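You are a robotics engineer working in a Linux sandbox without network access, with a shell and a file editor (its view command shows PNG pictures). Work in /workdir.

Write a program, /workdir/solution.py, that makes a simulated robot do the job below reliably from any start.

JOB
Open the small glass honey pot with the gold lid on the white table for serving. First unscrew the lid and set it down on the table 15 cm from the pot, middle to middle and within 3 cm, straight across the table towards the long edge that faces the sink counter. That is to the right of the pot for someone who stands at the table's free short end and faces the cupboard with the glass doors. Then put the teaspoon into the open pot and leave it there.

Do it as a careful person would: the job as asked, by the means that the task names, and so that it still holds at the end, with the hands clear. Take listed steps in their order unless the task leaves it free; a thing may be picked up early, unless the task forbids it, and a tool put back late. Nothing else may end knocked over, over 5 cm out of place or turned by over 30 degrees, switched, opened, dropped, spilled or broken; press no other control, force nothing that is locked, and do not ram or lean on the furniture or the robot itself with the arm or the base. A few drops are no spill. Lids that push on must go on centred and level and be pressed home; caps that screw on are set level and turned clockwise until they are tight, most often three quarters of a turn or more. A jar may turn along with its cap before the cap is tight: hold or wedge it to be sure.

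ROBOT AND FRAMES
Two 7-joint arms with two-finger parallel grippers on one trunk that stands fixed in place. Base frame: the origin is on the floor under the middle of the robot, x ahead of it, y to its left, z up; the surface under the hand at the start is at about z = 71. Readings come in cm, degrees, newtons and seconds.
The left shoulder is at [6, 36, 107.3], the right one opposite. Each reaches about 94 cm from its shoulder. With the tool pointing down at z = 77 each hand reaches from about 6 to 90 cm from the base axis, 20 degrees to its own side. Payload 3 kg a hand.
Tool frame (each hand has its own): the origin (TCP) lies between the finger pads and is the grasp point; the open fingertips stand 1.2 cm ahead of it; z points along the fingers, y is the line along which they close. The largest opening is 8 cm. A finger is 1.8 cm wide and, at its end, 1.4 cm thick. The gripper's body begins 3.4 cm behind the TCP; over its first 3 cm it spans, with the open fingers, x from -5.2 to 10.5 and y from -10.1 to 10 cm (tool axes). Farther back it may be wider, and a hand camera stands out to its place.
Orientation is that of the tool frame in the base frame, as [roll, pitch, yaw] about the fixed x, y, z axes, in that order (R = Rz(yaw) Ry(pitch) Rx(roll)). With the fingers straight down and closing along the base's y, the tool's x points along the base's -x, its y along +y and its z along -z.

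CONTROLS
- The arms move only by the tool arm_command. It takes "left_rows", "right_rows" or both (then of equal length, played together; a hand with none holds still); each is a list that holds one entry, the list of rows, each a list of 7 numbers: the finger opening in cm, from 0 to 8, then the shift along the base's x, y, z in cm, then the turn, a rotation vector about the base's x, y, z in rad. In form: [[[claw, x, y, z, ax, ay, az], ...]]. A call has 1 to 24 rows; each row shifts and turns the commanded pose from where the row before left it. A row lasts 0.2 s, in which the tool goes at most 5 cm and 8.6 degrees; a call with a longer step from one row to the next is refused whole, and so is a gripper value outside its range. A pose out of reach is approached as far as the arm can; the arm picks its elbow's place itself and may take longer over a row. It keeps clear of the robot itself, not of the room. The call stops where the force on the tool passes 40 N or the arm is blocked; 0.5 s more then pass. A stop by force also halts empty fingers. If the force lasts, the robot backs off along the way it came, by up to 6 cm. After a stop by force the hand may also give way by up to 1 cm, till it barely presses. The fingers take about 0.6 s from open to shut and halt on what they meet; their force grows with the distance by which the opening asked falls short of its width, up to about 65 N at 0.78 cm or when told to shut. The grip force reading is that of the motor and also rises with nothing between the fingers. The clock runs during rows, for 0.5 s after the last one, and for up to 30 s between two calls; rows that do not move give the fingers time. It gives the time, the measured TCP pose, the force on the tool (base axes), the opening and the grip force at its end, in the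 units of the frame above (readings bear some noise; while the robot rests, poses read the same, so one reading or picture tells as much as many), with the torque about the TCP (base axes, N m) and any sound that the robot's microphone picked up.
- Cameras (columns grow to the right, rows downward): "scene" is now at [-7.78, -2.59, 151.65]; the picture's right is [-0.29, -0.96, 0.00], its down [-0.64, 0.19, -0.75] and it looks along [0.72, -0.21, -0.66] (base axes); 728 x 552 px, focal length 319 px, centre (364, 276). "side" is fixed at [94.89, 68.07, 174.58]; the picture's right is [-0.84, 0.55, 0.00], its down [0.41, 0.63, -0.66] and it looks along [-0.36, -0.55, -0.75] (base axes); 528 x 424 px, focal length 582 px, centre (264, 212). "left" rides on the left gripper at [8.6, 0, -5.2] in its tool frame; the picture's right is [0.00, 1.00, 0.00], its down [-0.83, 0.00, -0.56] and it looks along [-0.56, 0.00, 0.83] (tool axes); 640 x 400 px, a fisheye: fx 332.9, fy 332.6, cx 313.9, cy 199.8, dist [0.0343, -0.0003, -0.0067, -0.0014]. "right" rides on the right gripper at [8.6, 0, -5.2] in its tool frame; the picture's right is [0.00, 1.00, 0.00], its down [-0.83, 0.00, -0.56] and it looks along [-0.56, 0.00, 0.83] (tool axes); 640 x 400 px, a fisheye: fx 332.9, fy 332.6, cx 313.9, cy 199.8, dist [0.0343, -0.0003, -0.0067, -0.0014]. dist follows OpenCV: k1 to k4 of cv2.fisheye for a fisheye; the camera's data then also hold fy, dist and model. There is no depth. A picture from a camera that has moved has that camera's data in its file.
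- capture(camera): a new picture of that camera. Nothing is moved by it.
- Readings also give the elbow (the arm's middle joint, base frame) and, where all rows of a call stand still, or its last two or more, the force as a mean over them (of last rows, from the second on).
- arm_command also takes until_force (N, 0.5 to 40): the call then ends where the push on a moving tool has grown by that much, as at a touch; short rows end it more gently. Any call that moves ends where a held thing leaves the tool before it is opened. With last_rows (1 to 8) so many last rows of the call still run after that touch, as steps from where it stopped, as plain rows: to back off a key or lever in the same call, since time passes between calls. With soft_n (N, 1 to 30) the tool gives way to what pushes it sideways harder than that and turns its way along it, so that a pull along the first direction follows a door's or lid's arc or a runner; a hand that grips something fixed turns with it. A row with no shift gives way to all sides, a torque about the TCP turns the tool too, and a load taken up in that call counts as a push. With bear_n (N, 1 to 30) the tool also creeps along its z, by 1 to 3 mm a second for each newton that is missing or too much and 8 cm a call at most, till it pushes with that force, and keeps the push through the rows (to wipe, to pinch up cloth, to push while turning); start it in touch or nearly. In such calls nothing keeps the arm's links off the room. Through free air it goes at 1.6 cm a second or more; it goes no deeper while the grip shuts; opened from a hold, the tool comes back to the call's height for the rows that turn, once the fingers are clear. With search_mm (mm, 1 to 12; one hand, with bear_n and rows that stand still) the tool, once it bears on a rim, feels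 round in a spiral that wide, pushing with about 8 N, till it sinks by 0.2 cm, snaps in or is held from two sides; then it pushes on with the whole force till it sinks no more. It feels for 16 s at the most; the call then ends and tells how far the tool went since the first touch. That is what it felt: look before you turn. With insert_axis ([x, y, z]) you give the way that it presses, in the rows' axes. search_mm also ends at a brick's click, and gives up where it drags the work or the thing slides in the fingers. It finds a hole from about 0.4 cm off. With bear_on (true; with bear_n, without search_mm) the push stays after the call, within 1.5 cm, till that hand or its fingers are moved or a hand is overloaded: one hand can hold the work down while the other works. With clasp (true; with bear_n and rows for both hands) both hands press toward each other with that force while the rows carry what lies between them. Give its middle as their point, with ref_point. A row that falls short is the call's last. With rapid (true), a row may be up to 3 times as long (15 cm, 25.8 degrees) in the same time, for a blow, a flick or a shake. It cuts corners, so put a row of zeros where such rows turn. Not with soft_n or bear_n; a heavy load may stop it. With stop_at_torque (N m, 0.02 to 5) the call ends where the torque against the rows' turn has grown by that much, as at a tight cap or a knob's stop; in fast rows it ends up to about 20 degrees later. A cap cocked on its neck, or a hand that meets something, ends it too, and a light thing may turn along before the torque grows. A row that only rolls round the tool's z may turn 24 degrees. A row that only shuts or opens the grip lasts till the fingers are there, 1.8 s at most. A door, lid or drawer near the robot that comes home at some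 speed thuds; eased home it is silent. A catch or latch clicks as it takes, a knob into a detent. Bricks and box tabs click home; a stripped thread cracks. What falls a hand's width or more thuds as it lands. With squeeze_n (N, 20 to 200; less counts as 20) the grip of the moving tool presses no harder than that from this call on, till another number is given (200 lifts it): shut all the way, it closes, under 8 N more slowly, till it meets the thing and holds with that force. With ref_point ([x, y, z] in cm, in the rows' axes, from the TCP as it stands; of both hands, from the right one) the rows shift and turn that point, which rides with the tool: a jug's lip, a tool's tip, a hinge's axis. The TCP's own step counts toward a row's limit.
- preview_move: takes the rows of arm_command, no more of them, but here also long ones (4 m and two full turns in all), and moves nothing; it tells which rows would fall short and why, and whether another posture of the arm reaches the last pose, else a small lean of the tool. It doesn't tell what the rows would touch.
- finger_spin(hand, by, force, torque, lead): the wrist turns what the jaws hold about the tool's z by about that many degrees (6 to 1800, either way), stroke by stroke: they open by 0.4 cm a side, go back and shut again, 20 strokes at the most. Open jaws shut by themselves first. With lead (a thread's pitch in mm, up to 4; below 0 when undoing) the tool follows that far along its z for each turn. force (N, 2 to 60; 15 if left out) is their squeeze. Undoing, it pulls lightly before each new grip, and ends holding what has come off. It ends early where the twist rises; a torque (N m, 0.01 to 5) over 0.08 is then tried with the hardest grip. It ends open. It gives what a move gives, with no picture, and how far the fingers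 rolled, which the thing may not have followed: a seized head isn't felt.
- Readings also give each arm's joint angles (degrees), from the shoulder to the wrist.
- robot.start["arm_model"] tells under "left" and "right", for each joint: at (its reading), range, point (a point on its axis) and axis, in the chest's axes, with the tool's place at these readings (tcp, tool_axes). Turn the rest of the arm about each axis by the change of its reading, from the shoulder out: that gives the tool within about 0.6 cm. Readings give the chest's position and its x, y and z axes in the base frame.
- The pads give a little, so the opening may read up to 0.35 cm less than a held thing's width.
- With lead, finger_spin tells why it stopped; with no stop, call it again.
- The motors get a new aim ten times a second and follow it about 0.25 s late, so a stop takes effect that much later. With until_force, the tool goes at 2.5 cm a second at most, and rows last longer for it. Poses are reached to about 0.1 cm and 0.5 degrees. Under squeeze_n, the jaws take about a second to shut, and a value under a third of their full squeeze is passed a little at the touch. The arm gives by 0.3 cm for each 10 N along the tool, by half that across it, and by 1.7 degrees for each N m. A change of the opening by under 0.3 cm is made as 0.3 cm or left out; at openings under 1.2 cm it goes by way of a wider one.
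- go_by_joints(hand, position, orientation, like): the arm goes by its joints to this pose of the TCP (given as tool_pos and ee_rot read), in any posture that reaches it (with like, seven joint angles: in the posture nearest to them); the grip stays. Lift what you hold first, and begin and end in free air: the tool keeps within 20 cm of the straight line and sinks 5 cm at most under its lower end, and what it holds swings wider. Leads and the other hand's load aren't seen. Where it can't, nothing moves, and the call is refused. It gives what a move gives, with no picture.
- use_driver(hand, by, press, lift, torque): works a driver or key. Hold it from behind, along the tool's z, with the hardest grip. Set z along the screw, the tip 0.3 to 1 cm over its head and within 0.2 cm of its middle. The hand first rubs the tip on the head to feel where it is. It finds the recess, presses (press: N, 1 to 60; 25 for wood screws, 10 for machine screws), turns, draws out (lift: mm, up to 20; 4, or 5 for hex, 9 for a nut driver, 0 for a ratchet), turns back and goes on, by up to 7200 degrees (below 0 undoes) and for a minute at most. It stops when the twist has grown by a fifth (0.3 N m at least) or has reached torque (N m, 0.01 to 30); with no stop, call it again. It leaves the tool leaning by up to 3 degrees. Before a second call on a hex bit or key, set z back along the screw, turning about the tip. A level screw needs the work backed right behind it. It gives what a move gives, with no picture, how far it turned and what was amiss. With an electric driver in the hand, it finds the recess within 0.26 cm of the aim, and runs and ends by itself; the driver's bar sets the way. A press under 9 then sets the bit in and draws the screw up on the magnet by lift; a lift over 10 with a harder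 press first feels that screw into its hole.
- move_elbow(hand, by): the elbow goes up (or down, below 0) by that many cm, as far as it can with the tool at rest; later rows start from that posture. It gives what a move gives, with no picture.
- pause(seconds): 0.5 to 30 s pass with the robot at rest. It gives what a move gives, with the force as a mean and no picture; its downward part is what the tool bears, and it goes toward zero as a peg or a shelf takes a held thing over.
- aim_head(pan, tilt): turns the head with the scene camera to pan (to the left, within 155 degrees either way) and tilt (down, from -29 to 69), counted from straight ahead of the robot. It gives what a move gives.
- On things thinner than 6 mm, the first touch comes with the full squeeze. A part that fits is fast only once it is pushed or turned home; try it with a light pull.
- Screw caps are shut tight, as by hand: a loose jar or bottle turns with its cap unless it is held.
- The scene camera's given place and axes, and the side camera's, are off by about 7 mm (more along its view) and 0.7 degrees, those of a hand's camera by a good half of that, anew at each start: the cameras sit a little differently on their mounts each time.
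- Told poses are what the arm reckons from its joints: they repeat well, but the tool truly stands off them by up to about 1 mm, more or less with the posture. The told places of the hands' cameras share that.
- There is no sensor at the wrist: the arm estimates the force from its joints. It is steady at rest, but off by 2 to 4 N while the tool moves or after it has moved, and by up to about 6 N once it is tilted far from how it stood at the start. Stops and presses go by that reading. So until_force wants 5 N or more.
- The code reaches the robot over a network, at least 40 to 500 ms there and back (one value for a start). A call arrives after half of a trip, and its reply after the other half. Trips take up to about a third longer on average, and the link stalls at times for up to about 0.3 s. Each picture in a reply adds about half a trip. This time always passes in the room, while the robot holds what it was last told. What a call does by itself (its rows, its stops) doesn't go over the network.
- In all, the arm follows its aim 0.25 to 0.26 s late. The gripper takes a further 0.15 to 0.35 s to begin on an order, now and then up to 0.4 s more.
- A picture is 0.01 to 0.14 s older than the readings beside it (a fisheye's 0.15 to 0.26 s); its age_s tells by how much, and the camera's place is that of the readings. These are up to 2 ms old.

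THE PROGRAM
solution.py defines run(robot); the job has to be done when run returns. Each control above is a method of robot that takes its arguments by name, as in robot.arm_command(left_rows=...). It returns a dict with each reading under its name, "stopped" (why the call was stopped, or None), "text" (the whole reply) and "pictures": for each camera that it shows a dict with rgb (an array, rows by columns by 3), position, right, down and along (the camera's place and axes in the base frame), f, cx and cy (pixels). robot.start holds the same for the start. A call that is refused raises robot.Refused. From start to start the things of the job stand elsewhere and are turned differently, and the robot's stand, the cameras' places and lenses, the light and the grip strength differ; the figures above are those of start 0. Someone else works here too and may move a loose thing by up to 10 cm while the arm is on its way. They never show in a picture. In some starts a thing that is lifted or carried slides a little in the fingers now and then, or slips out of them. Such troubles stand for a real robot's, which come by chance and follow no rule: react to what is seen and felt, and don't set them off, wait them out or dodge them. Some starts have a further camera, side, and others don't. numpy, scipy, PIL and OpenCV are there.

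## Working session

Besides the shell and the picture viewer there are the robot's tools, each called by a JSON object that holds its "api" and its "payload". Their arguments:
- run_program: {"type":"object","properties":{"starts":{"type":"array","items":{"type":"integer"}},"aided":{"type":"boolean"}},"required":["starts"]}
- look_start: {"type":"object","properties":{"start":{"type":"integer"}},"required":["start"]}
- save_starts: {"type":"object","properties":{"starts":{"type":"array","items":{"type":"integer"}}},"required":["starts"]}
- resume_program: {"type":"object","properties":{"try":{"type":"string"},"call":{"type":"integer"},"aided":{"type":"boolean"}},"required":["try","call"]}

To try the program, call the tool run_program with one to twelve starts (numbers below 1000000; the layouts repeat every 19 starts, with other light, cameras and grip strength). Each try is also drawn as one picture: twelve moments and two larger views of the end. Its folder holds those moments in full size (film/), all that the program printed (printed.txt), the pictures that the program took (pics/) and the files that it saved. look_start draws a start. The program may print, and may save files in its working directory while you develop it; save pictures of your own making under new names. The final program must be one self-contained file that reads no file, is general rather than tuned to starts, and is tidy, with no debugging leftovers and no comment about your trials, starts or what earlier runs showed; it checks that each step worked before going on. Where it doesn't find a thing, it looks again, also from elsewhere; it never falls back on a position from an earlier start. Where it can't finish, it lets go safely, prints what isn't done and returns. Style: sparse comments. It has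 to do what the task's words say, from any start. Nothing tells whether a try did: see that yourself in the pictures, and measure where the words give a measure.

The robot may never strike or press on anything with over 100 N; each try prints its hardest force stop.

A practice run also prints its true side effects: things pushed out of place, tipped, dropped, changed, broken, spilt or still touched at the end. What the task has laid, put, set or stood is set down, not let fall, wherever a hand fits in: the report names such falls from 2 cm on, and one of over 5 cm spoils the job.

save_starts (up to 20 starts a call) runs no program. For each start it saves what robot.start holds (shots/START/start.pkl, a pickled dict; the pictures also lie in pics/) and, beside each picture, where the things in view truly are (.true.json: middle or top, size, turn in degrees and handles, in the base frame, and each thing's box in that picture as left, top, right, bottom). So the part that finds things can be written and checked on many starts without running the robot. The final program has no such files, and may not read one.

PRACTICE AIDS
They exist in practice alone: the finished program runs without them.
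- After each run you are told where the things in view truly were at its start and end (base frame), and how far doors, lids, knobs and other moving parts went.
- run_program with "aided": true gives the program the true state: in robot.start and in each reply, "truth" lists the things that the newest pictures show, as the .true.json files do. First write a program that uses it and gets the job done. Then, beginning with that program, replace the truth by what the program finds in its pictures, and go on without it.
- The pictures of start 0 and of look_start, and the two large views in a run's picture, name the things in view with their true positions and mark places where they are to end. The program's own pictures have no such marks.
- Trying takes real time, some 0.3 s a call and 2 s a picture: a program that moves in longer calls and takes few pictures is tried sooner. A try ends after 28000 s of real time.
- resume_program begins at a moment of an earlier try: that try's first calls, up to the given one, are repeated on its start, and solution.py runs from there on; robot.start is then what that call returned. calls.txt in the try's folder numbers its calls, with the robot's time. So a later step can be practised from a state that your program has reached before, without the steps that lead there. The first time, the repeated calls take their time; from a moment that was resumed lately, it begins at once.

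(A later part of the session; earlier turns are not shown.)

View /workdir/view/scene0.png

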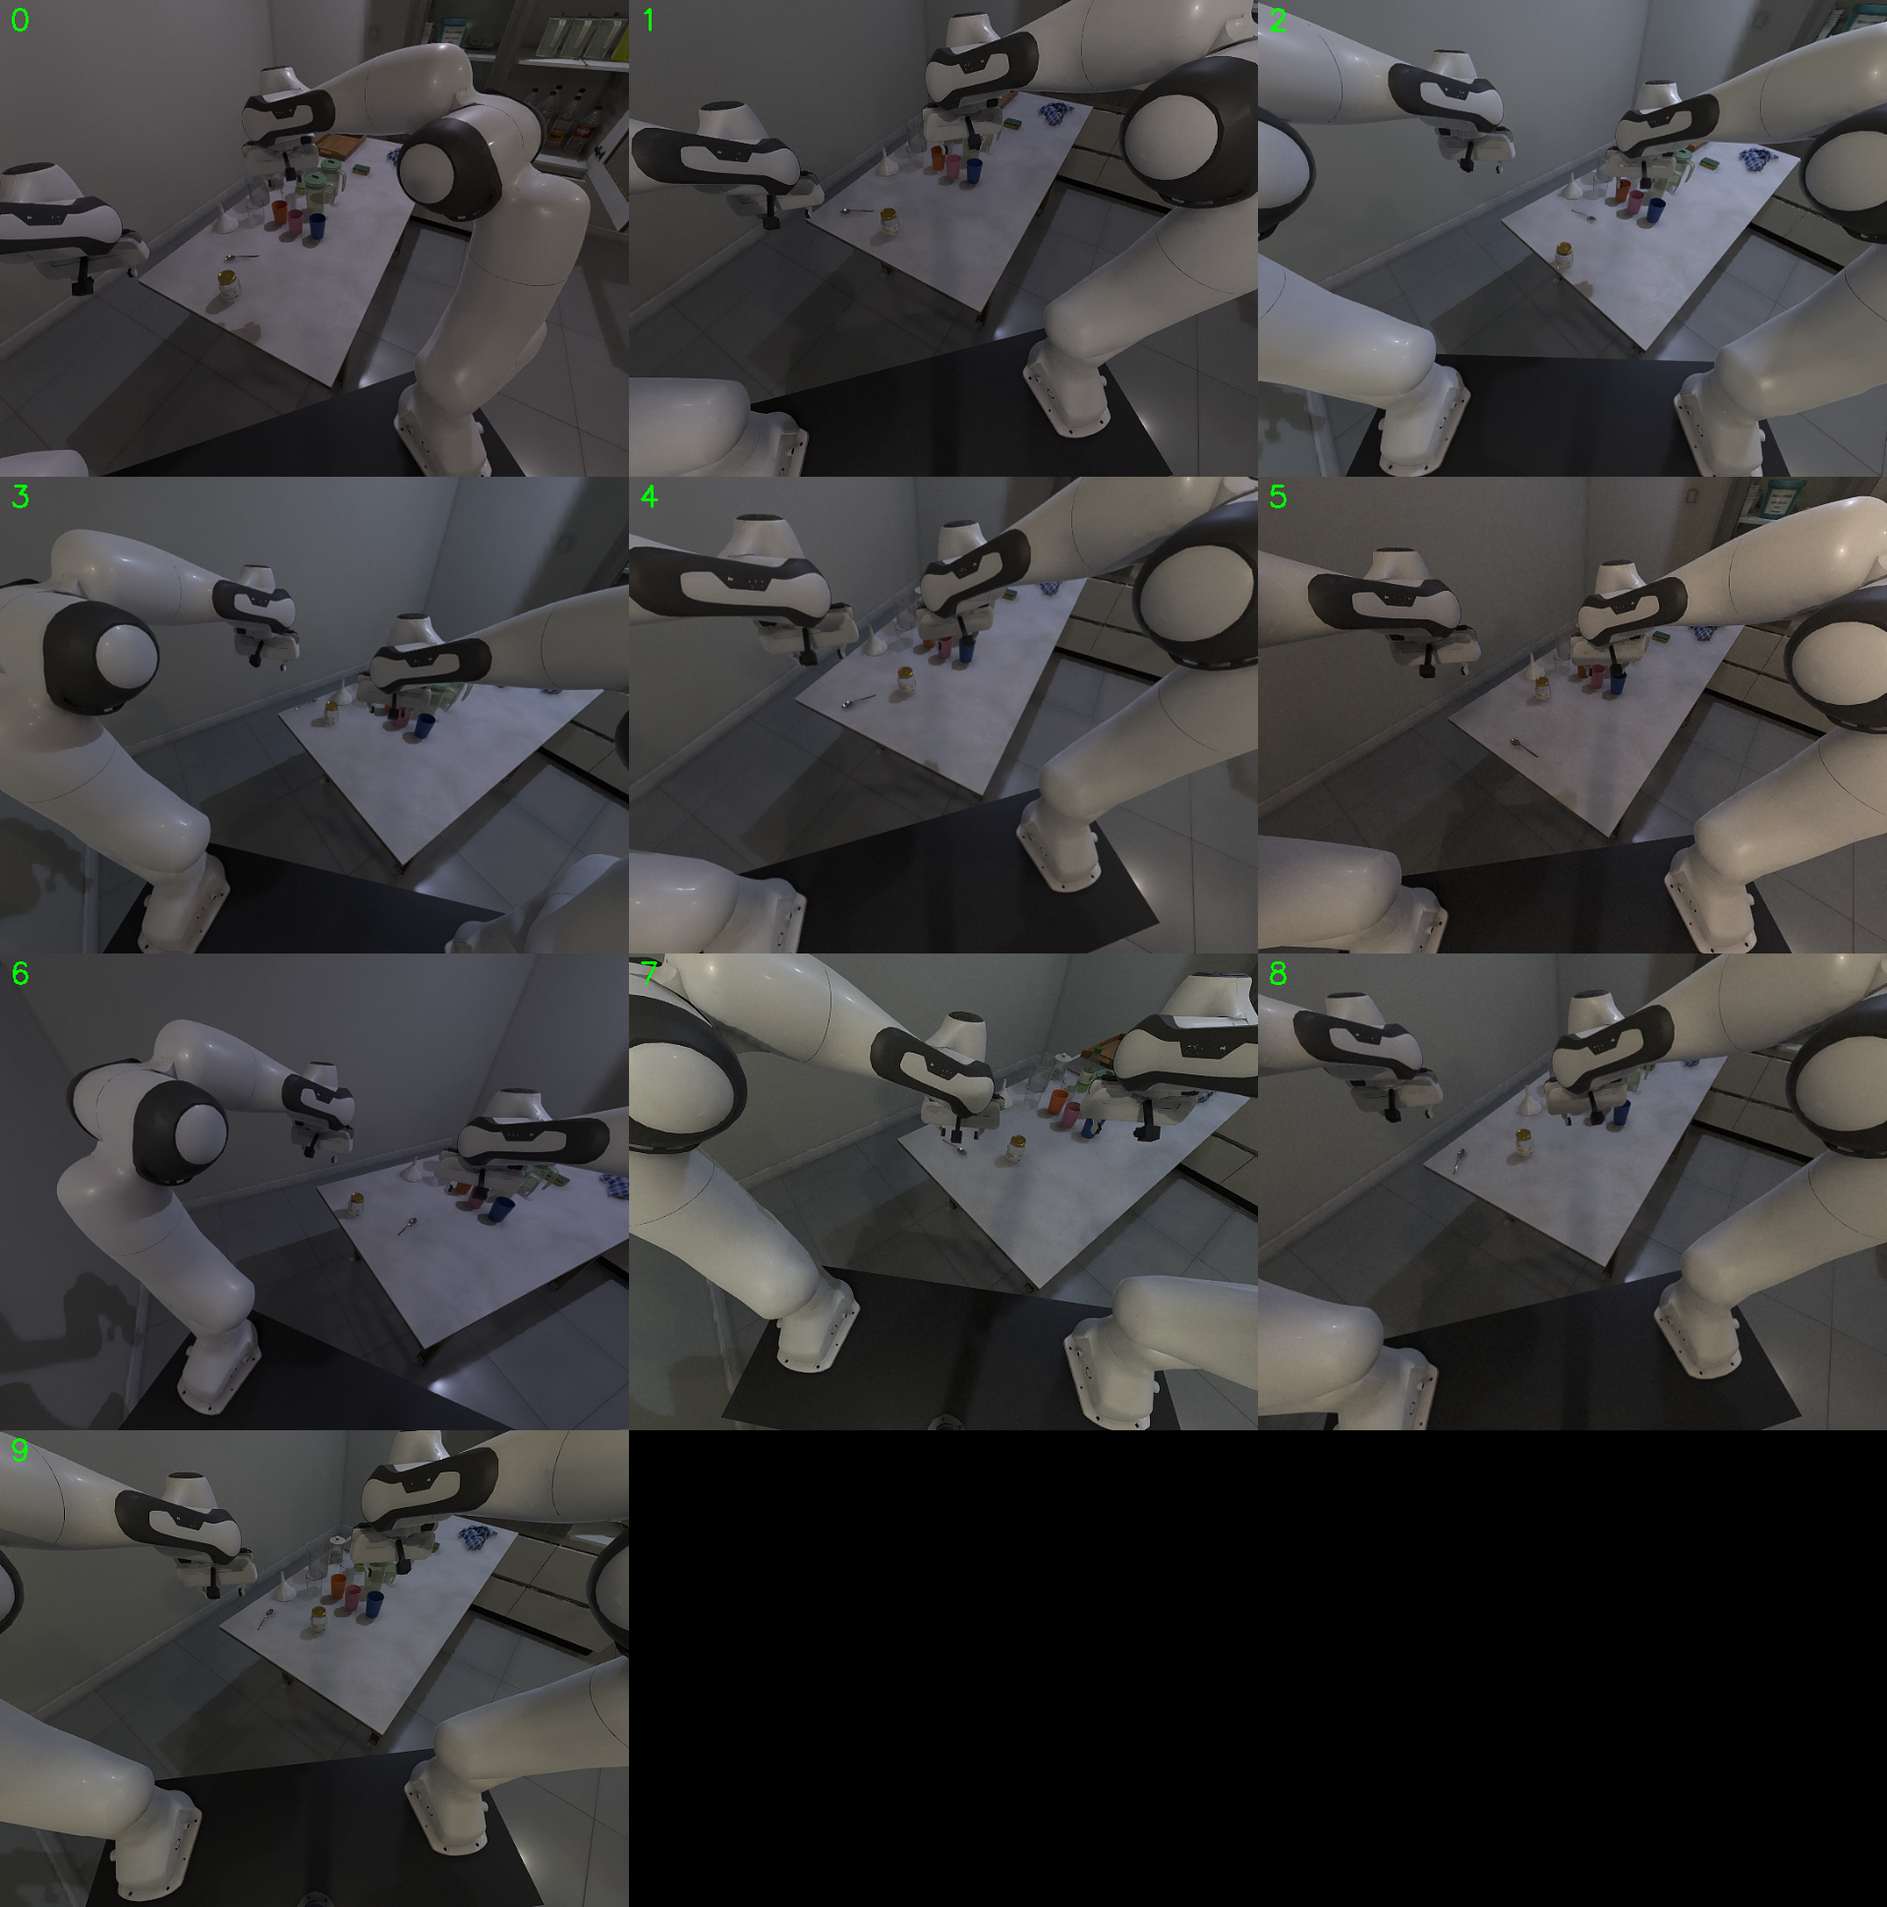

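View /workdir/view/scene1.png

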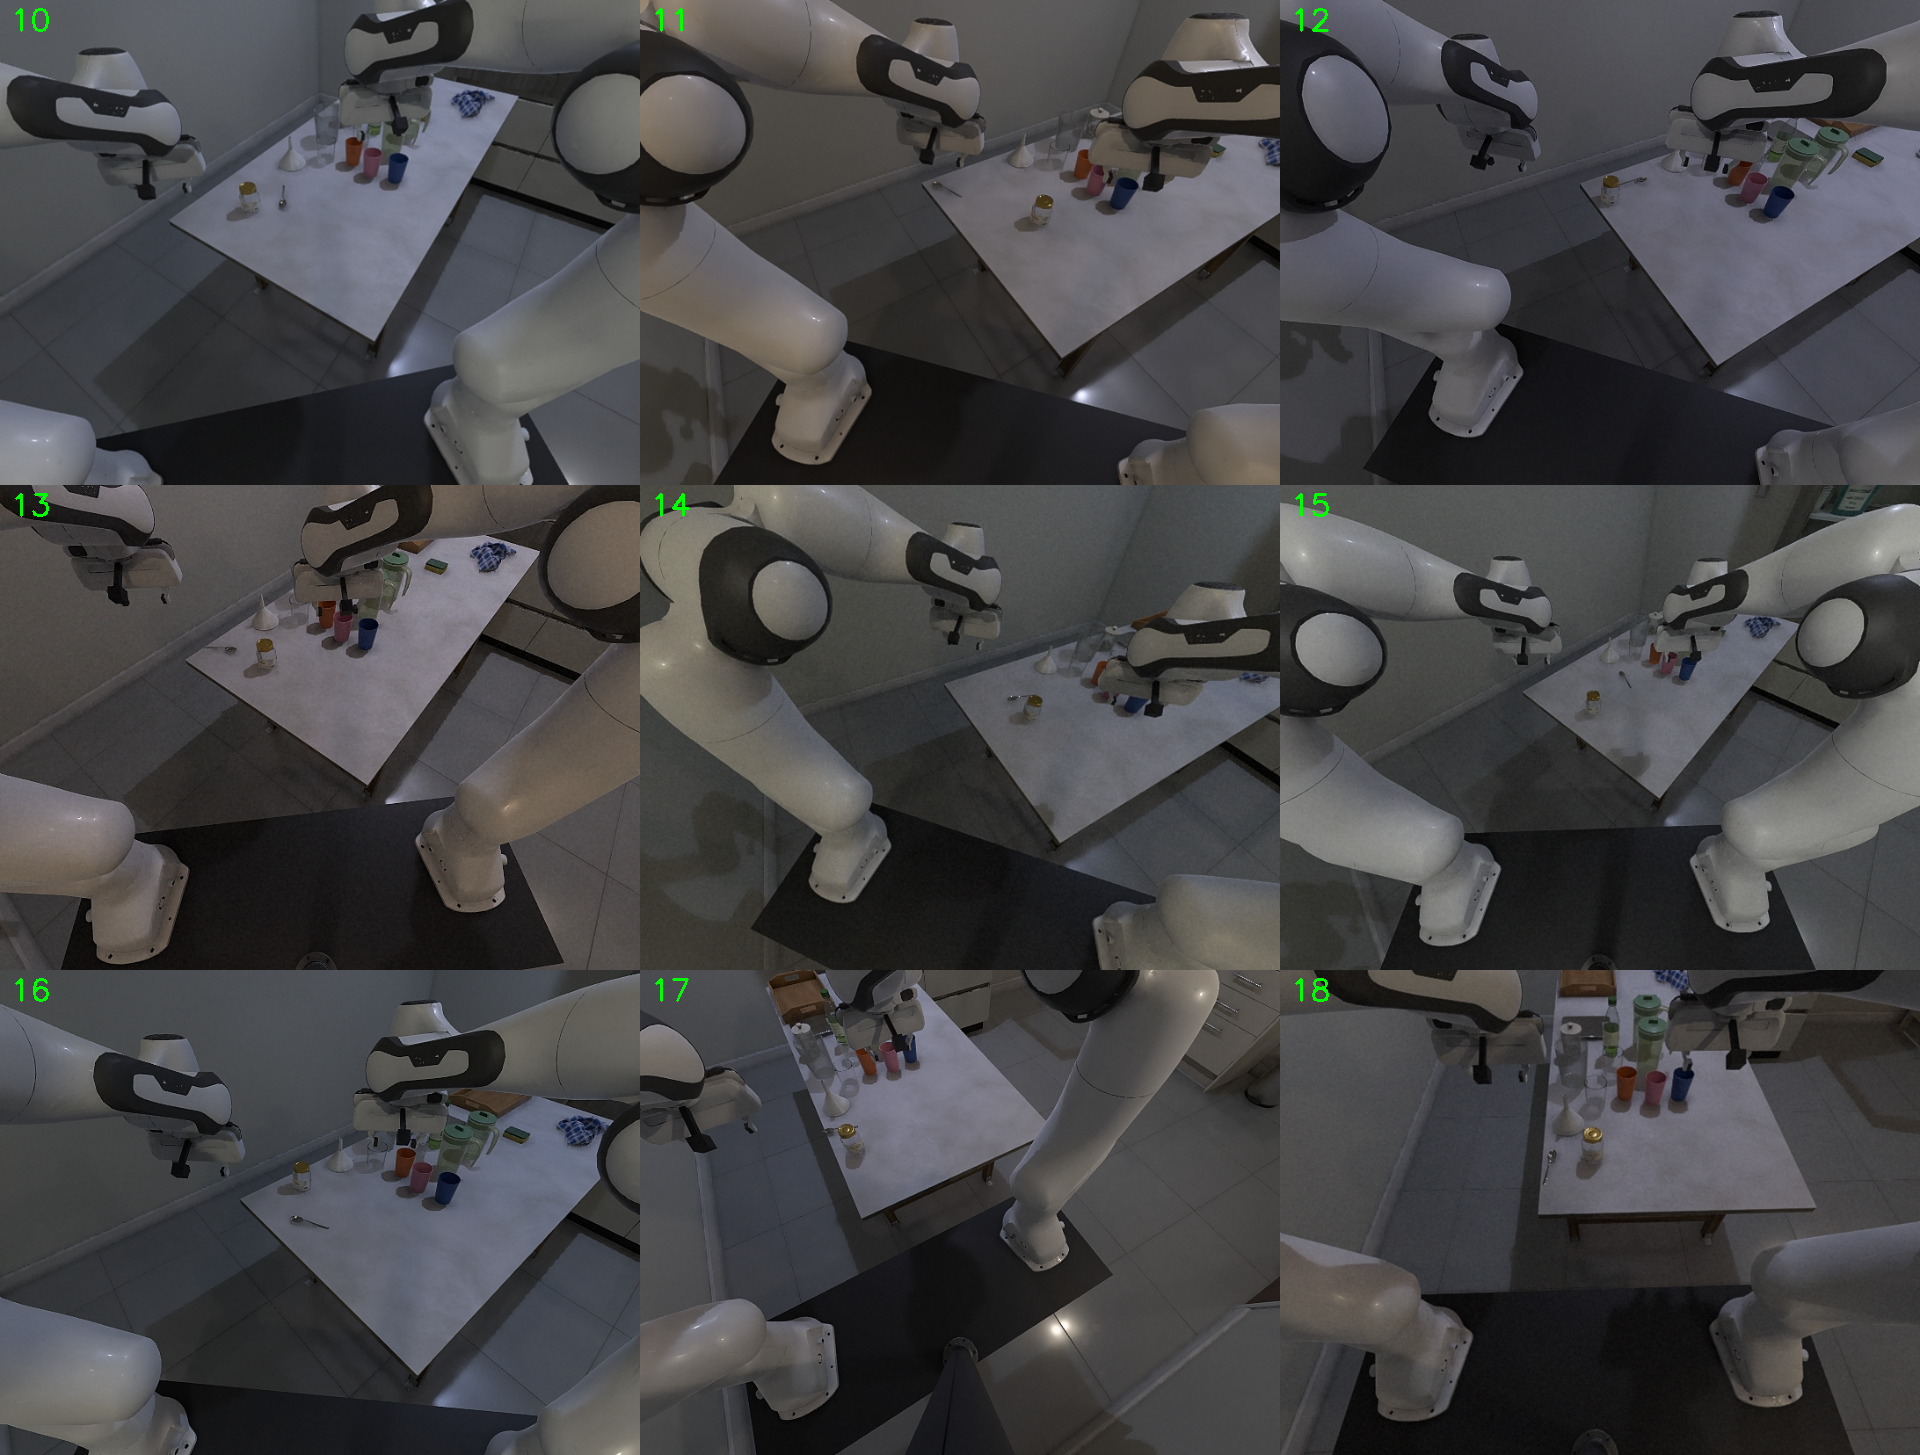

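View /workdir/view/right0.png

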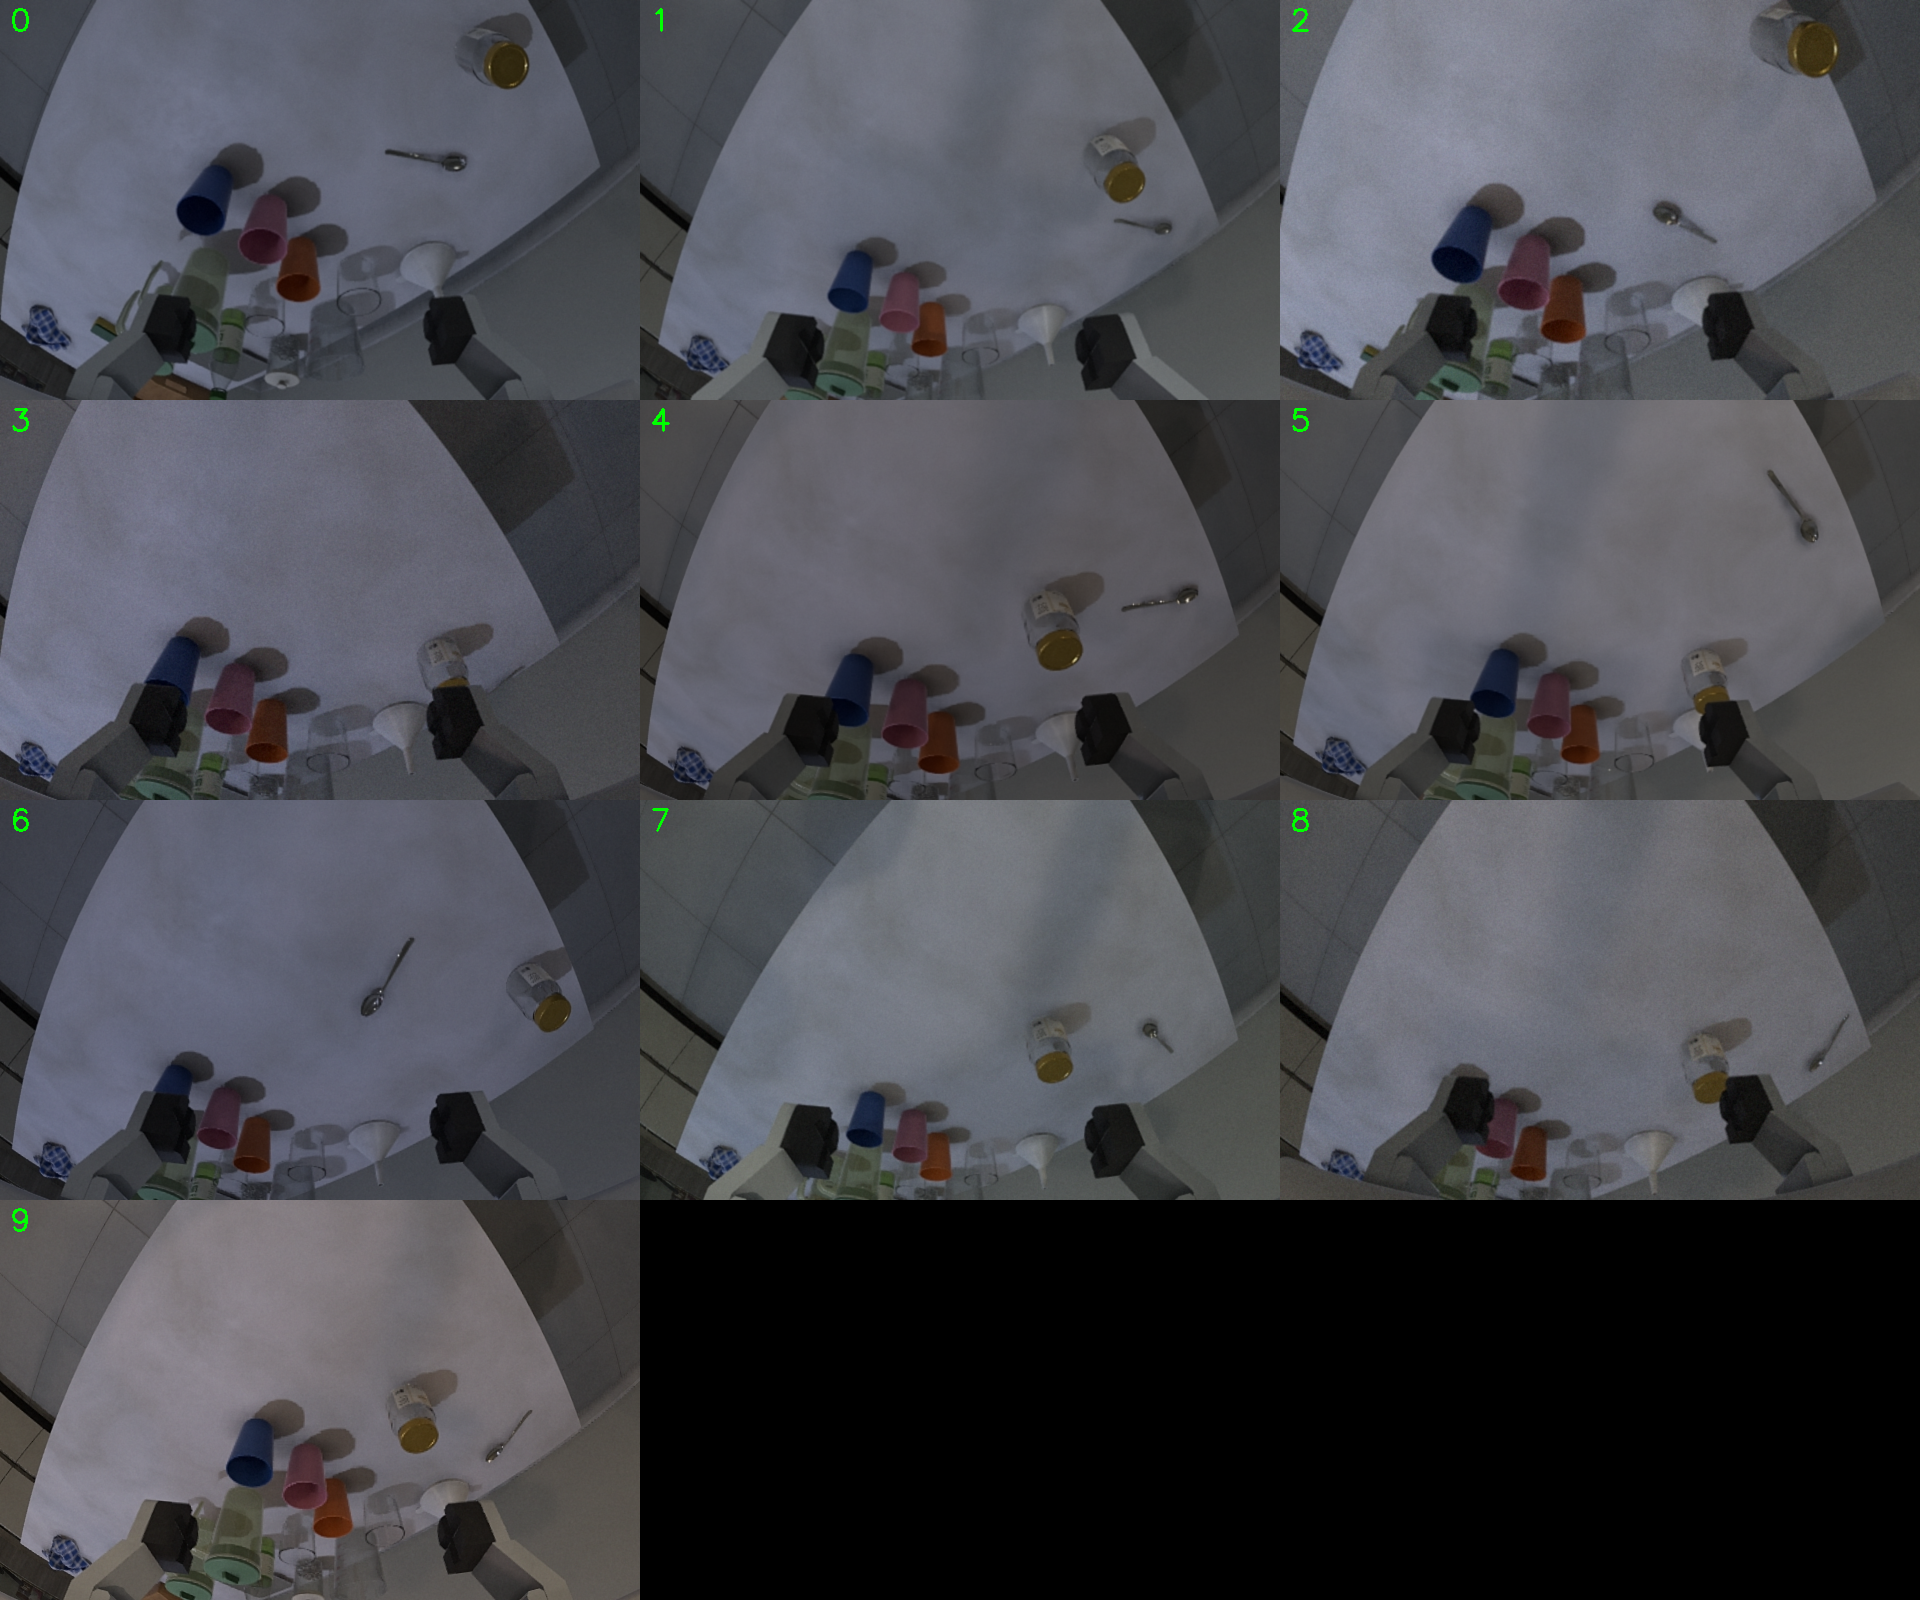

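```bash
mkdir -p /workdir/dev && cd /workdir/dev && cat > base.py <<'E'
import math
import time
import numpy as np
import cv2
from scipy.spatial.transform import Rotation as Rot

UP = np.array([0.0, 0.0, 1.0])


def unit(v):
    v = np.asarray(v, float)
    return v / np.linalg.norm(v)


def heading(deg):
    return np.array([math.cos(math.radians(deg)), math.sin(math.radians(deg)), 0.0])


def tool_frame(azimuth, lean, flip=False):
    """Fingers lean from straight down towards the azimuth and close level. The camera
    is on the lower side, or with flip on the upper one."""
    h, a = heading(azimuth), math.radians(lean)
    z = h * math.sin(a) - UP * math.cos(a)
    y = np.cross(UP, h) * (-1 if flip else 1)
    return np.column_stack([np.cross(y, z), y, z])


class Arm:
    def __init__(self, start, side):
        m = start["arm_model"][side]
        axes = np.array(start["chest axes"], float).T
        origin = np.array(start["chest position"], float)
        self.q0 = np.radians(m["at"])
        self.lim = np.radians(m["range"])
        self.point = np.array(m["point"], float) @ axes.T + origin
        self.axis = np.array([unit(a) for a in np.array(m["axis"], float) @ axes.T])
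        self.tcp = axes @ np.array(m["tcp"], float) + origin
        self.R0 = Rot.from_matrix(axes @ np.array(m["tool_axes"], float).T).as_matrix()
        self.K = np.array([np.cross(np.eye(3), a) for a in self.axis])
        self.K2 = self.K @ self.K

    def fk(self, q):
        """q: (n, 7) radians. Gives TCP, tool axes, joint points and joint axes."""
        d = np.atleast_2d(q) - self.q0
        n = len(d)
        R, t = np.tile(np.eye(3), (n, 1, 1)), np.zeros((n, 3))
        pts, axs = np.empty((n, 7, 3)), np.empty((n, 7, 3))
        for j in range(7):
            pts[:, j] = R @ self.point[j] + t
            axs[:, j] = R @ self.axis[j]
            R = R @ (np.eye(3) + np.sin(d[:, j])[:, None, None] * self.K[j]
                     + (1 - np.cos(d[:, j]))[:, None, None] * self.K2[j])
            t = pts[:, j] - R @ self.point[j]
        return R @ self.tcp + t, R @ self.R0, pts, axs

    def ik(self, p, R, seeds, margin=6.0, steps=60):
        q = np.array(np.atleast_2d(seeds), float)
        lo, hi = self.lim[:, 0] + math.radians(margin), self.lim[:, 1] - math.radians(margin)
        lo[3] = math.radians(34)
        q = np.clip(q, lo, hi)
        for _ in range(steps):
            P, Q, pts, axs = self.fk(q)
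            err = np.concatenate([(p - P) / 30, Rot.from_matrix(R @ Q.transpose(0, 2, 1)).as_rotvec()], 1)
            size = np.linalg.norm(err, axis=1)
            if size.max() < 1e-3:
                break
            J = np.concatenate([np.cross(axs, P[:, None] - pts) / 30, axs], 2).transpose(0, 2, 1)
            for _ in range(2):
                dq = (J.transpose(0, 2, 1) @ np.linalg.solve(J @ J.transpose(0, 2, 1) + 0.003 * np.eye(6), err[..., None]))[..., 0]
                J = J * ~(((q <= lo) & (dq < 0)) | ((q >= hi) & (dq > 0)))[:, None, :]
            dq *= np.minimum(1, 0.4 / (np.abs(dq).max(1) + 1e-9))[:, None]
            q = np.clip(q + dq, lo, hi)
        return q, size < 4e-3


class Bot:
    def __init__(self, robot):
        self.robot = robot
        self.now = dict(robot.start)
        self.arm = {s: Arm(robot.start, s) for s in ("left", "right")}
        self.claw = {s: float(np.clip(self.now[s + "_gripper_width"], 0, 8)) for s in self.arm}

    def call(self, name, **args):
        reply = getattr(self.robot, name)(**args)
        self.now.update(reply)
        return reply

    def pos(self, s):
        return np.array(self.now[s + "_tool_pos"], float)

    def rot(self, s):
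        return Rot.from_euler("xyz", self.now[s + "_ee_rot"], degrees=True).as_matrix()

    def joints(self, s):
        return np.radians(self.now[s + "_joint angles"])

    def rows(self, s, p=None, R=None, step=4.0, turn=8.0):
        shift = np.zeros(3) if p is None else np.asarray(p, float) - self.pos(s)
        spin = np.zeros(3) if R is None else Rot.from_matrix(R @ self.rot(s).T).as_rotvec()
        n = max(1, math.ceil(np.linalg.norm(shift) / step), math.ceil(np.degrees(np.linalg.norm(spin)) / turn))
        return [[self.claw[s], *map(float, shift / n), *map(float, spin / n)]] * n

    def play(self, s, rows, **opts):
        for i in range(0, len(rows), 24):
            reply = self.call("arm_command", **{s + "_rows": [rows[i:i + 24]]}, **opts)
            if reply["stopped"]:
                break
        return reply

    def move(self, s, p=None, R=None, step=4.0, turn=8.0, **opts):
        return self.play(s, self.rows(s, p, R, step, turn), **opts)

    def grip(self, s, width, **opts):
        self.claw[s] = float(width)
        return self.play(s, [[self.claw[s], 0, 0, 0, 0, 0, 0]], **opts)

    def swing(self, s, p, R, q=None):
        like = {} if q is None else {"like": [float(a) for a in np.degrees(q)]}
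        return self.call("go_by_joints", hand=s, position=[float(a) for a in p],
                         orientation=[float(a) for a in Rot.from_matrix(R).as_euler("xyz", degrees=True)], **like)

    def picture(self, camera):
        return self.call("capture", camera=camera)["pictures"][camera]
E
cat > ik_test.py <<'E'
exec(open('base.py').read())
import pickle
np.set_printoptions(precision=1,suppress=True,linewidth=200)
st=pickle.load(open('../shots/0/start.pkl','rb'))
A={s:Arm(st,s) for s in ('left','right')}
st1=pickle.load(open('../shots/7/start.pkl','rb'))
for s in A: print(A[s].fk(np.radians(st1[s+'_joint angles']))[0], st1[s+'_tool_pos'])
rng=np.random.default_rng(0)
a=A['right']
for p in ([60,8,76.5],[60,-5,76.5],[70,0,76.5],[80,0,76.5]):
  for az in (0,30,45,60,90,110):
    seeds=rng.uniform(a.lim[:,0],a.lim[:,1],(200,7))
    t=time.time()
    q,ok=a.ik(np.array(p),tool_frame(az,90,True),seeds)
    q=q[ok]
    if not len(q): print(p,az,None); continue
    P,Q,pts,axs=a.fk(q)
    marg=np.degrees(np.minimum(q-a.lim[:,0],a.lim[:,1]-q).min(1))
    good=(pts[:,4,2]>79)&(pts[:,3,2]>100)&(q[:,1]>0)
    if not good.any(): print(p,az,'no good',len(q)); continue
    i=np.argmax(np.where(good,marg,-1))
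    print(p,az,len(q),good.sum(),np.degrees(q[i]),'elbow',pts[i,3],'wrist',pts[i,4],round(marg[i]),round(time.time()-t,2))
E
python3 ik_test.py
```

```text
[[ 48.2   5.5 102.4]] [48.18, 5.47, 102.33]
[[ 44.7 -31.  110.6]] [44.75, -30.96, 110.58]
[60, 8, 76.5] 0 88 48 [  58.2   57.9   -7.6  100.  -122.2   72.1  -15. ] elbow [ 23.3 -10.2 117.2] wrist [39.3  5.7 85. ] 41 0.05
[60, 8, 76.5] 30 81 56 [  91.3   74.2  -47.   105.9 -142.1   54.8   30.3] elbow [ 11.3  -3.9 110.5] wrist [39.9  1.5 84.1] 22 0.05
[60, 8, 76.5] 45 87 66 [-15.6  77.8  50.  106.2 144.2  55.2 -36.3] elbow [ 38.5 -38.5 108.8] wrist [ 49.  -10.3  83.6] 20 0.05
[60, 8, 76.5] 60 51 41 [ -3.5  65.2  36.1 104.2 132.3  56.  -11.1] elbow [ 37.7 -33.1 114.5] wrist [ 51.1 -10.8  85.1] 32 0.05
[60, 8, 76.5] 90 61 39 [ 26.2  60.6  -1.7  93.9 113.7  80.6  23.9] elbow [ 34.4 -22.3 115.6] wrist [ 56.4 -12.7  84.5] 38 0.05
[60, 8, 76.5] 110 66 57 [20.1 69.2  2.8 76.6 89.4 87.3 34.2] elbow [ 36.3 -24.5 110.8] wrist [ 62.4 -13.1  83.8] 30 0.05
[60, -5, 76.5] 0 51 38 [  75.3   58.2  -31.4  116.5 -121.8   62.8    6.2] elbow [ 17.9  -7.5 118. ] wrist [39.3 -4.1 85.2] 41 0.05
[60, -5, 76.5] 30 85 57 [  93.8   78.1  -50.   122.  -146.4   66.2   45.4] elbow [ 10.2  -3.6 108.6] wrist [38.9 -9.9 82.7] 18 0.05
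[60, -5, 76.5] 45 89 68 [-25.8  65.9  42.2 119.7 135.7  60.8 -25.1] elbow [ 36.6 -44.7 114.6] wrist [ 48.  -22.3  84.5] 28 0.05
[60, -5, 76.5] 60 71 48 [-14.2  57.4  30.  116.6 122.2  63.8  -5.4] elbow [ 36.5 -39.5 118.3] wrist [ 50.4 -23.3  85.3] 42 0.05
[60, -5, 76.5] 90 77 47 [ 10.7  56.5   0.8 103.1 100.2  85.5  20. ] elbow [ 36.3 -30.2 117.9] wrist [ 57.  -25.7  84.8] 42 0.05
[60, -5, 76.5] 110 82 53 [10.2 64.1 -0.2 86.6 81.4 95.  28.9] elbow [ 37.5 -30.4 113.7] wrist [ 63.1 -25.9  84.2] 35 0.05
[70, 0, 76.5] 0 59 40 [  56.8   62.7  -21.3   94.4 -127.3   60.    -6.8] elbow [ 25.8 -11.2 115. ] wrist [49.3 -1.  85.2] 36 0.05
[70, 0, 76.5] 30 91 76 [-21.9  82.   52.2  98.6 149.5  54.9 -40.6] elbow [ 38.1 -41.9 106.7] wrist [ 54.9 -15.3  83.2] 14 0.05
[70, 0, 76.5] 45 76 56 [-15.6  73.1  43.4  96.  135.3  49.5 -18.4] elbow [ 38.3 -39.2 110.8] wrist [ 57.3 -16.6  84.8] 26 0.05
[70, 0, 76.5] 60 65 36 [ 10.8  60.4  10.9  94.8 131.5  65.7  11.9] elbow [ 36.6 -28.6 115.9] wrist [ 58.1 -17.   85.1] 32 0.05
[70, 0, 76.5] 90 69 45 [ 13.4  69.4   1.6  76.  100.7  80.9  33.6] elbow [ 37.5 -28.3 110.7] wrist [ 65.1 -20.7  83.8] 30 0.05
[70, 0, 76.5] 110 60 27 [10.7 85.9  3.8 45.4 81.2 94.3 48.7] elbow [ 37.4 -29.5 101.4] wrist [ 70.9 -21.7  82.3] 13 0.05
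[80, 0, 76.5] 0 56 41 [  43.4   72.7  -17.1   70.  -130.8   51.7  -15.3] elbow [ 31.3 -15.4 109.2] wrist [59.3 -2.3 85. ] 26 0.05
[80, 0, 76.5] 30 81 60 [ -7.6  81.9  44.6  73.  149.4  44.3 -25.1] elbow [ 38.6 -34.5 105.9] wrist [ 63.9 -13.6  84.5] 15 0.05
[80, 0, 76.5] 45 35 35 [  6.5  72.5  21.1  71.9 139.1  49.1   6.2] elbow [ 37.9 -29.4 109.5] wrist [ 64.7 -14.   85.2] 25 0.05
[80, 0, 76.5] 60 60 45 [ 18.2  72.9   0.5  67.7 130.9  61.4  28.3] elbow [ 36.9 -25.7 108.7] wrist [ 66.  -15.8  84.2] 26 0.05
[80, 0, 76.5] 90 None
[80, 0, 76.5] 110 None
```

```bash
cd /workdir/dev && cat > exp1.py <<'E'

def run(robot):
    np.set_printoptions(precision=2, suppress=True)
    b = Bot(robot)
    r = b.move("right", [55, -10, 100], tool_frame(0, 0))
    print(r["text"]); print(list(r.keys()), list(r.get("pictures", {})))
    r = b.move("left", [55, 12, 108], tool_frame(-90, 56))
    print(r["stopped"], b.pos("left"), b.now["left_joint angles"])
    b.picture("left")
    b.move("right", [55, -10, 100], tool_frame(90, 0))
    b.picture("left")
    b.move("right", [55, -10, 100], tool_frame(0, 0))
    b.move("right", [55, -10, 100], tool_frame(-90, 0))
    b.grip("right", 0)
    b.picture("left")
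    b.picture("right")
    r = robot.preview_move(right_rows=[[[0, 0, 4, 0, 0, 0, 0]] * 8])
    print(r)
    r = robot.preview_move(right_rows=[[[0, 60, 0, 0, 0, 0, 0]]])
    print(r)
    b.move("right", [55, -30, 105], tool_frame(0, 0))
    b.move("left", [50, 25, 105], tool_frame(-60, 56, False))
    b.move("left", [50, 25, 105], tool_frame(-60, 0, False))
    b.move("left", [56, 15, 88], tool_frame(-60, 20, False))
    b.picture("left")
    b.move("left", [56, 15, 100], tool_frame(0, 0, False))
    b.move("left", [76, 3, 88], tool_frame(0, 0, False))
    b.move("left", [76, 3, 80], tool_frame(0, 0, False))
    b.picture("left")
E
cat base.py exp1.py > ../solution.py
```

```text
(no output)
```

{"api": "run_program", "payload": {"starts": [0], "aided": true}}

```text
start 0: the program ran to its end; ended at 37 s after 21 calls; force stops 0; side effects: none; picture: runs/002_start0/film.png
truly, at the start (base frame, cm): honey jar middle [60.2, 8.1, 75.8], turned -135.0 degrees; lid middle [60.2, 8.1, 80.2], turned -135.0 degrees; work table top [119.2, -39.2, 71.0], turned -135.0 degrees; teaspoon middle [77.6, 2.8, 71.7], turned 83.0 degrees; honey jar top [60.2, 8.1, 71.4], turned -135.0 degrees; plastic cup middle [82.0, -31.0, 76.0], turned -135.0 degrees; plastic cup middle [87.6, -22.5, 76.0], turned -95.0 degrees
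truly, at the end (base frame, cm): honey jar middle [60.2, 8.1, 75.8], turned -135.0 degrees; lid middle [60.2, 8.1, 80.2], turned -135.0 degrees; teaspoon middle [77.6, 2.8, 71.7], turned 83.0 degrees; honey jar top [60.2, 8.1, 71.4], turned -135.0 degrees; funnel middle [101.8, 7.2, 77.2], turned -45.0 degrees; tumbler middle [101.8, -7.0, 75.6], turned -135.0 degrees; plastic cup middle [87.6, -22.5, 76.0], turned -95.0 degrees; plastic cup middle [96.8, -17.6, 76.0], turned -55.0 degrees; plastic cup middle [82.0, -31.0, 76.0], turned -135.0 degrees; tumbler middle [109.5, -24.7, 75.6], turned -135.0 degrees; measuring jug middle [118.4, -11.6, 78.2], turned -35.0 degrees
low a turn about the tool's z of", 'chest position', 'chest axes', 'head pan, tilt', 'truth', 'pictures'] []
None [ 55.02  11.99 107.98] [35.6, -3.5, -22.7, 130.1, 66.0, 60.2, -116.7]
{'stopped': None, 'text': 'right hand would fall short: row 5, 6, 7, 8 (row 5: the arm would meet the other arm; short by 1.0 cm and 0.0 degrees; no clear posture reaches the last pose from here)', 'right hand would fall short': 'row 5, 6, 7, 8 (row 5: the arm would meet the other arm; short by 1.0 cm and 0.0 degrees; no clear posture reaches the last pose from here)', 'truth': [{'name': 'honey jar', 'centre': [60.2, 8.1, 75.8], 'size': [7.0, 7.0, 9.6], 'yaw': -135.0, 'tilt': 0, 'foot_top_z': [71.0, 80.6]}, {'name': 'lid', 'centre': [60.2, 8.1, 80.2], 'size': [6.0, 5.9, 1.4], 'yaw': -135.0, 'tilt': 0, 'foot_top_z': [79.5, 80.9]}, {'name': 'work table', 'top': [119.2, -39.2, 71.0], 'size': [55.0, 170.0], 'yaw': -135.0}, {'name': 'teaspoon', 'centre': [77.6, 2.8, 71.7], 'size': [14.0, 2.9, 1.4], 'yaw': 83.0, 'tilt': 0, 'foot_top_z': [71.0, 72.4], 'handles': [[77.4, 0.9, 71.7]]}, {'name': 'plastic cup', 'centre': [82.0,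 -31.0, 76.0], 'size': [7.4, 7.2, 10.0], 'yaw': -135.0, 'tilt': 0, 'foot_top_z': [71.0, 81.0]}, {'name': 'plastic cup', 'centre': [87.6, -22.5, 76.0], 'size': [7.4, 7.2, 10.0], 'yaw': -95.0, 'tilt': 0, 'foot_top_z': [71.0, 81.0]}], 'pictures': {}}
{'stopped': None, 'text': 'right hand would fall short: row 1 (row 1: the arm is stretched; short by 33.9 cm and 0.0 degrees; no clear posture reaches the last pose from here)', 'right hand would fall short': 'row 1 (row 1: the arm is stretched; short by 33.9 cm and 0.0 degrees; no clear posture reaches the last pose from here)', 'truth': [{'name': 'honey jar', 'centre': [60.2, 8.1, 75.8], 'size': [7.0, 7.0, 9.6], 'yaw': -135.0, 'tilt': 0, 'foot_top_z': [71.0, 80.6]}, {'name': 'lid', 'centre': [60.2, 8.1, 80.2], 'size': [6.0, 5.9, 1.4], 'yaw': -135.0, 'tilt': 0, 'foot_top_z': [79.5, 80.9]}, {'name': 'work table', 'top': [119.2, -39.2, 71.0], 'size': [55.0, 170.0], 'yaw': -135.0}, {'name': 'teaspoon', 'centre': [77.6, 2.8, 71.7], 'size': [14.0, 2.9, 1.4], 'yaw': 83.0, 'tilt': 0, 'foot_top_z': [71.0, 72.4], 'handles': [[77.4, 0.9, 71.7]]}, {'name': 'plastic cup', 'centre': [82.0, -31.0, 76.0], 'size': [7.4, 7.2, 10.0], 'yaw': -135.0, 'tilt': 0, 'foot_top_z': [71.0, 81.0]}, {'name': 'plastic cup', 'centre': [87.6, -22.5, 76.0], 'size': [7.4, 7.2, 10.0], 'yaw': -95.0, 'tilt': 0, 'foot_top_z': [71.0, 81.0]}], 'pictures': {}}
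```

```bash
cd /workdir/runs/002_start0; ls . pics; head -c 2500 printed.txt; cat calls.txt | cut -c1-150 | head -30
```

```text
.:
calls.txt
film
film.png
pics
printed.txt
solution.py

pics:
000_left.json
000_left.png
000_right.json
000_right.png
000_scene.json
000_scene.png
000_side.json
000_side.png
004_left.json
004_left.png
006_left.json
006_left.png
012_left.json
012_left.png
013_right.json
013_right.png
022_left.json
022_left.png
027_left.json
027_left.png
clock: 1.5
left_tool_pos: [48.1, 31.4, 102.0]
left_ee_rot: [-180.0, 0.0, -180.0]
left_contact_force: [-0.2, 0.2, 0.0]
left_wrist_torque: [0.01, -0.01, -0.02]
left_gripper_width: 8.0
left_gripper_force: 0.1
left_joint angles: [2.9, -17.7, 3.2, 145.8, 1.3, 51.9, 5.3]
left_elbow: [4.19, 35.6, 139.89]
right_tool_pos: [55.01, -9.99, 100.0]
right_ee_rot: [-180.0, 0.1, 179.9]
right_contact_force: [0.9, 0.6, 0.1]
right_wrist_torque: [-0.1, -0.12, 0.09]
right_gripper_width: 8.0
right_gripper_force: 0.1
right_joint angles: [18.9, 5.8, 9.2, 122.4, -1.3, 51.8, 28.9]
right_elbow: [16.31, -31.11, 137.91]
right joints allow a turn about the tool's z of: [90.0, -240.0]
chest position: [-0.03, -0.01, 107.3]
chest axes: [[1.0, 0.0, 0.0], [0.0, 1.0, 0.0], [0.0, 0.0, 1.0]]
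head pan, tilt: [-16.7, 41.6]
['stopped', 'text', 'clock', 'left_tool_pos', 'left_ee_rot', 'left_contact_force', 'left_wrist_torque', 'left_gripper_width', 'left_gripper_force', 'left_joint angles', 'left_elbow', 'right_tool_pos', 'right_ee_rot', 'right_contact_force', 'right_wrist_torque', 'right_gripper_width', 'right_gripper_force', 'right_joint angles', 'right_elbow', "right joints allow a turn about the tool's z of", 'chest position', 'chest axes', 'head pan, tilt', 'truth', 'pictures'] []
None [ 55.02  11.99 107.98] [35.6, -3.5, -22.7, 130.1, 66.0, 60.2, -116.7]
{'stopped': None, 'text': 'right hand would fall short: row 5, 6, 7, 8 (row 5: the arm would meet the other arm; short by 1.0 cm and 0.0 degrees; no clear posture reaches the last pose from here)', 'right hand would fall short': 'row 5, 6, 7, 8 (row 5: the arm would meet the other arm; short by 1.0 cm and 0.0 degrees; no clear posture reaches the last pose from here)', 'truth': [{'name': 'honey jar', 'centre': [60.2, 8.1, 75.8], 'size': [7.0, 7.0, 9.6], 'yaw': -135.0, 'tilt': 0, 'foot_top_z': [71.0, 80.6]}, {'name': 'lid', 'centre': [60.2, 8.1, 80.2], 'size': [6.0, 5.9, 1.4], 'yaw': -135.0, 'tilt': 0, 'foot_top_z': [79.5, 80.9]}, {'name': 'work table', 'top': [119.2, -39.2, 71.0], 'size': [55.0, 170.0], 'yaw': -135.0}, {'name': 'teaspoon', 'centre': [77.6, 2.8, 71.7], 'size': [14.0, 2.9, 1.4], 'yaw': 83.0, 'tilt': 0, 'foot_top_z': [71.0, 72.4], 'handles': [[77.4, 0.9, 71.7]]}, {'name': 'plastic cup', 'centre': [82.0, -31.0, 76.0], 'size': [7.4, 7.2, 10.0], 'yaw': -135.0, 'tilt': 0, 'foot_top_z': [71.0, 81.0]}, {'name': 'plastic cup', 'centre': [87.6, -22.5, 76.0], 'size': [7.4, 7.2, 10.0], 'yaw': -95.0, 'tilt': 0, 'foot_top_z': [71.0, 81.0]}],1 1.5 s arm_command
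2 5.0 s arm_command
3 5.5 s capture
4 8.9 s arm_command
5 9.4 s capture
6 12.8 s arm_command
7 16.2 s arm_command
8 17.9 s arm_command
9 18.3 s capture
10 18.9 s capture
11 19.5 s preview_move
12 19.8 s preview_move
13 23.2 s arm_command
14 25.1 s arm_command
15 27.6 s arm_command
16 29.7 s arm_command
17 30.1 s capture
18 32.8 s arm_command
19 35.1 s arm_command
20 36.6 s arm_command
21 37.0 s capture
```

```bash
cd /workdir/dev; cat > mont.py <<'E'
import sys, cv2, numpy as np
out, cols, scale = sys.argv[1], int(sys.argv[2]), float(sys.argv[3])
ims=[]
for f in sys.argv[4:]:
    im=cv2.imread(f)
    if ims: im=cv2.resize(im,ims[0].shape[1::-1],interpolation=cv2.INTER_AREA if im.shape[1]>ims[0].shape[1] else cv2.INTER_CUBIC)
    else: im=cv2.resize(im,None,fx=scale,fy=scale,interpolation=cv2.INTER_CUBIC if scale>1 else cv2.INTER_AREA)
    im=np.clip(im*(235/np.percentile(im,99.5)),0,255).astype(np.uint8)
    cv2.putText(im,'/'.join(f.split('/')[-3::2]),(5,15),0,0.5,(0,255,0),1)
    ims.append(im)
while len(ims)%cols: ims.append(np.zeros_like(ims[0]))
cv2.imwrite(out,np.vstack([np.hstack(ims[i:i+cols]) for i in range(0,len(ims),cols)]))
E
P=../runs/002_start0/pics; python3 mont.py ../view/m.png 2 1.4 $P/004_left.png $P/006_left.png $P/012_left.png $P/013_right.png $P/022_left.png $P/027_left.png
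```

```text
(no output)
```

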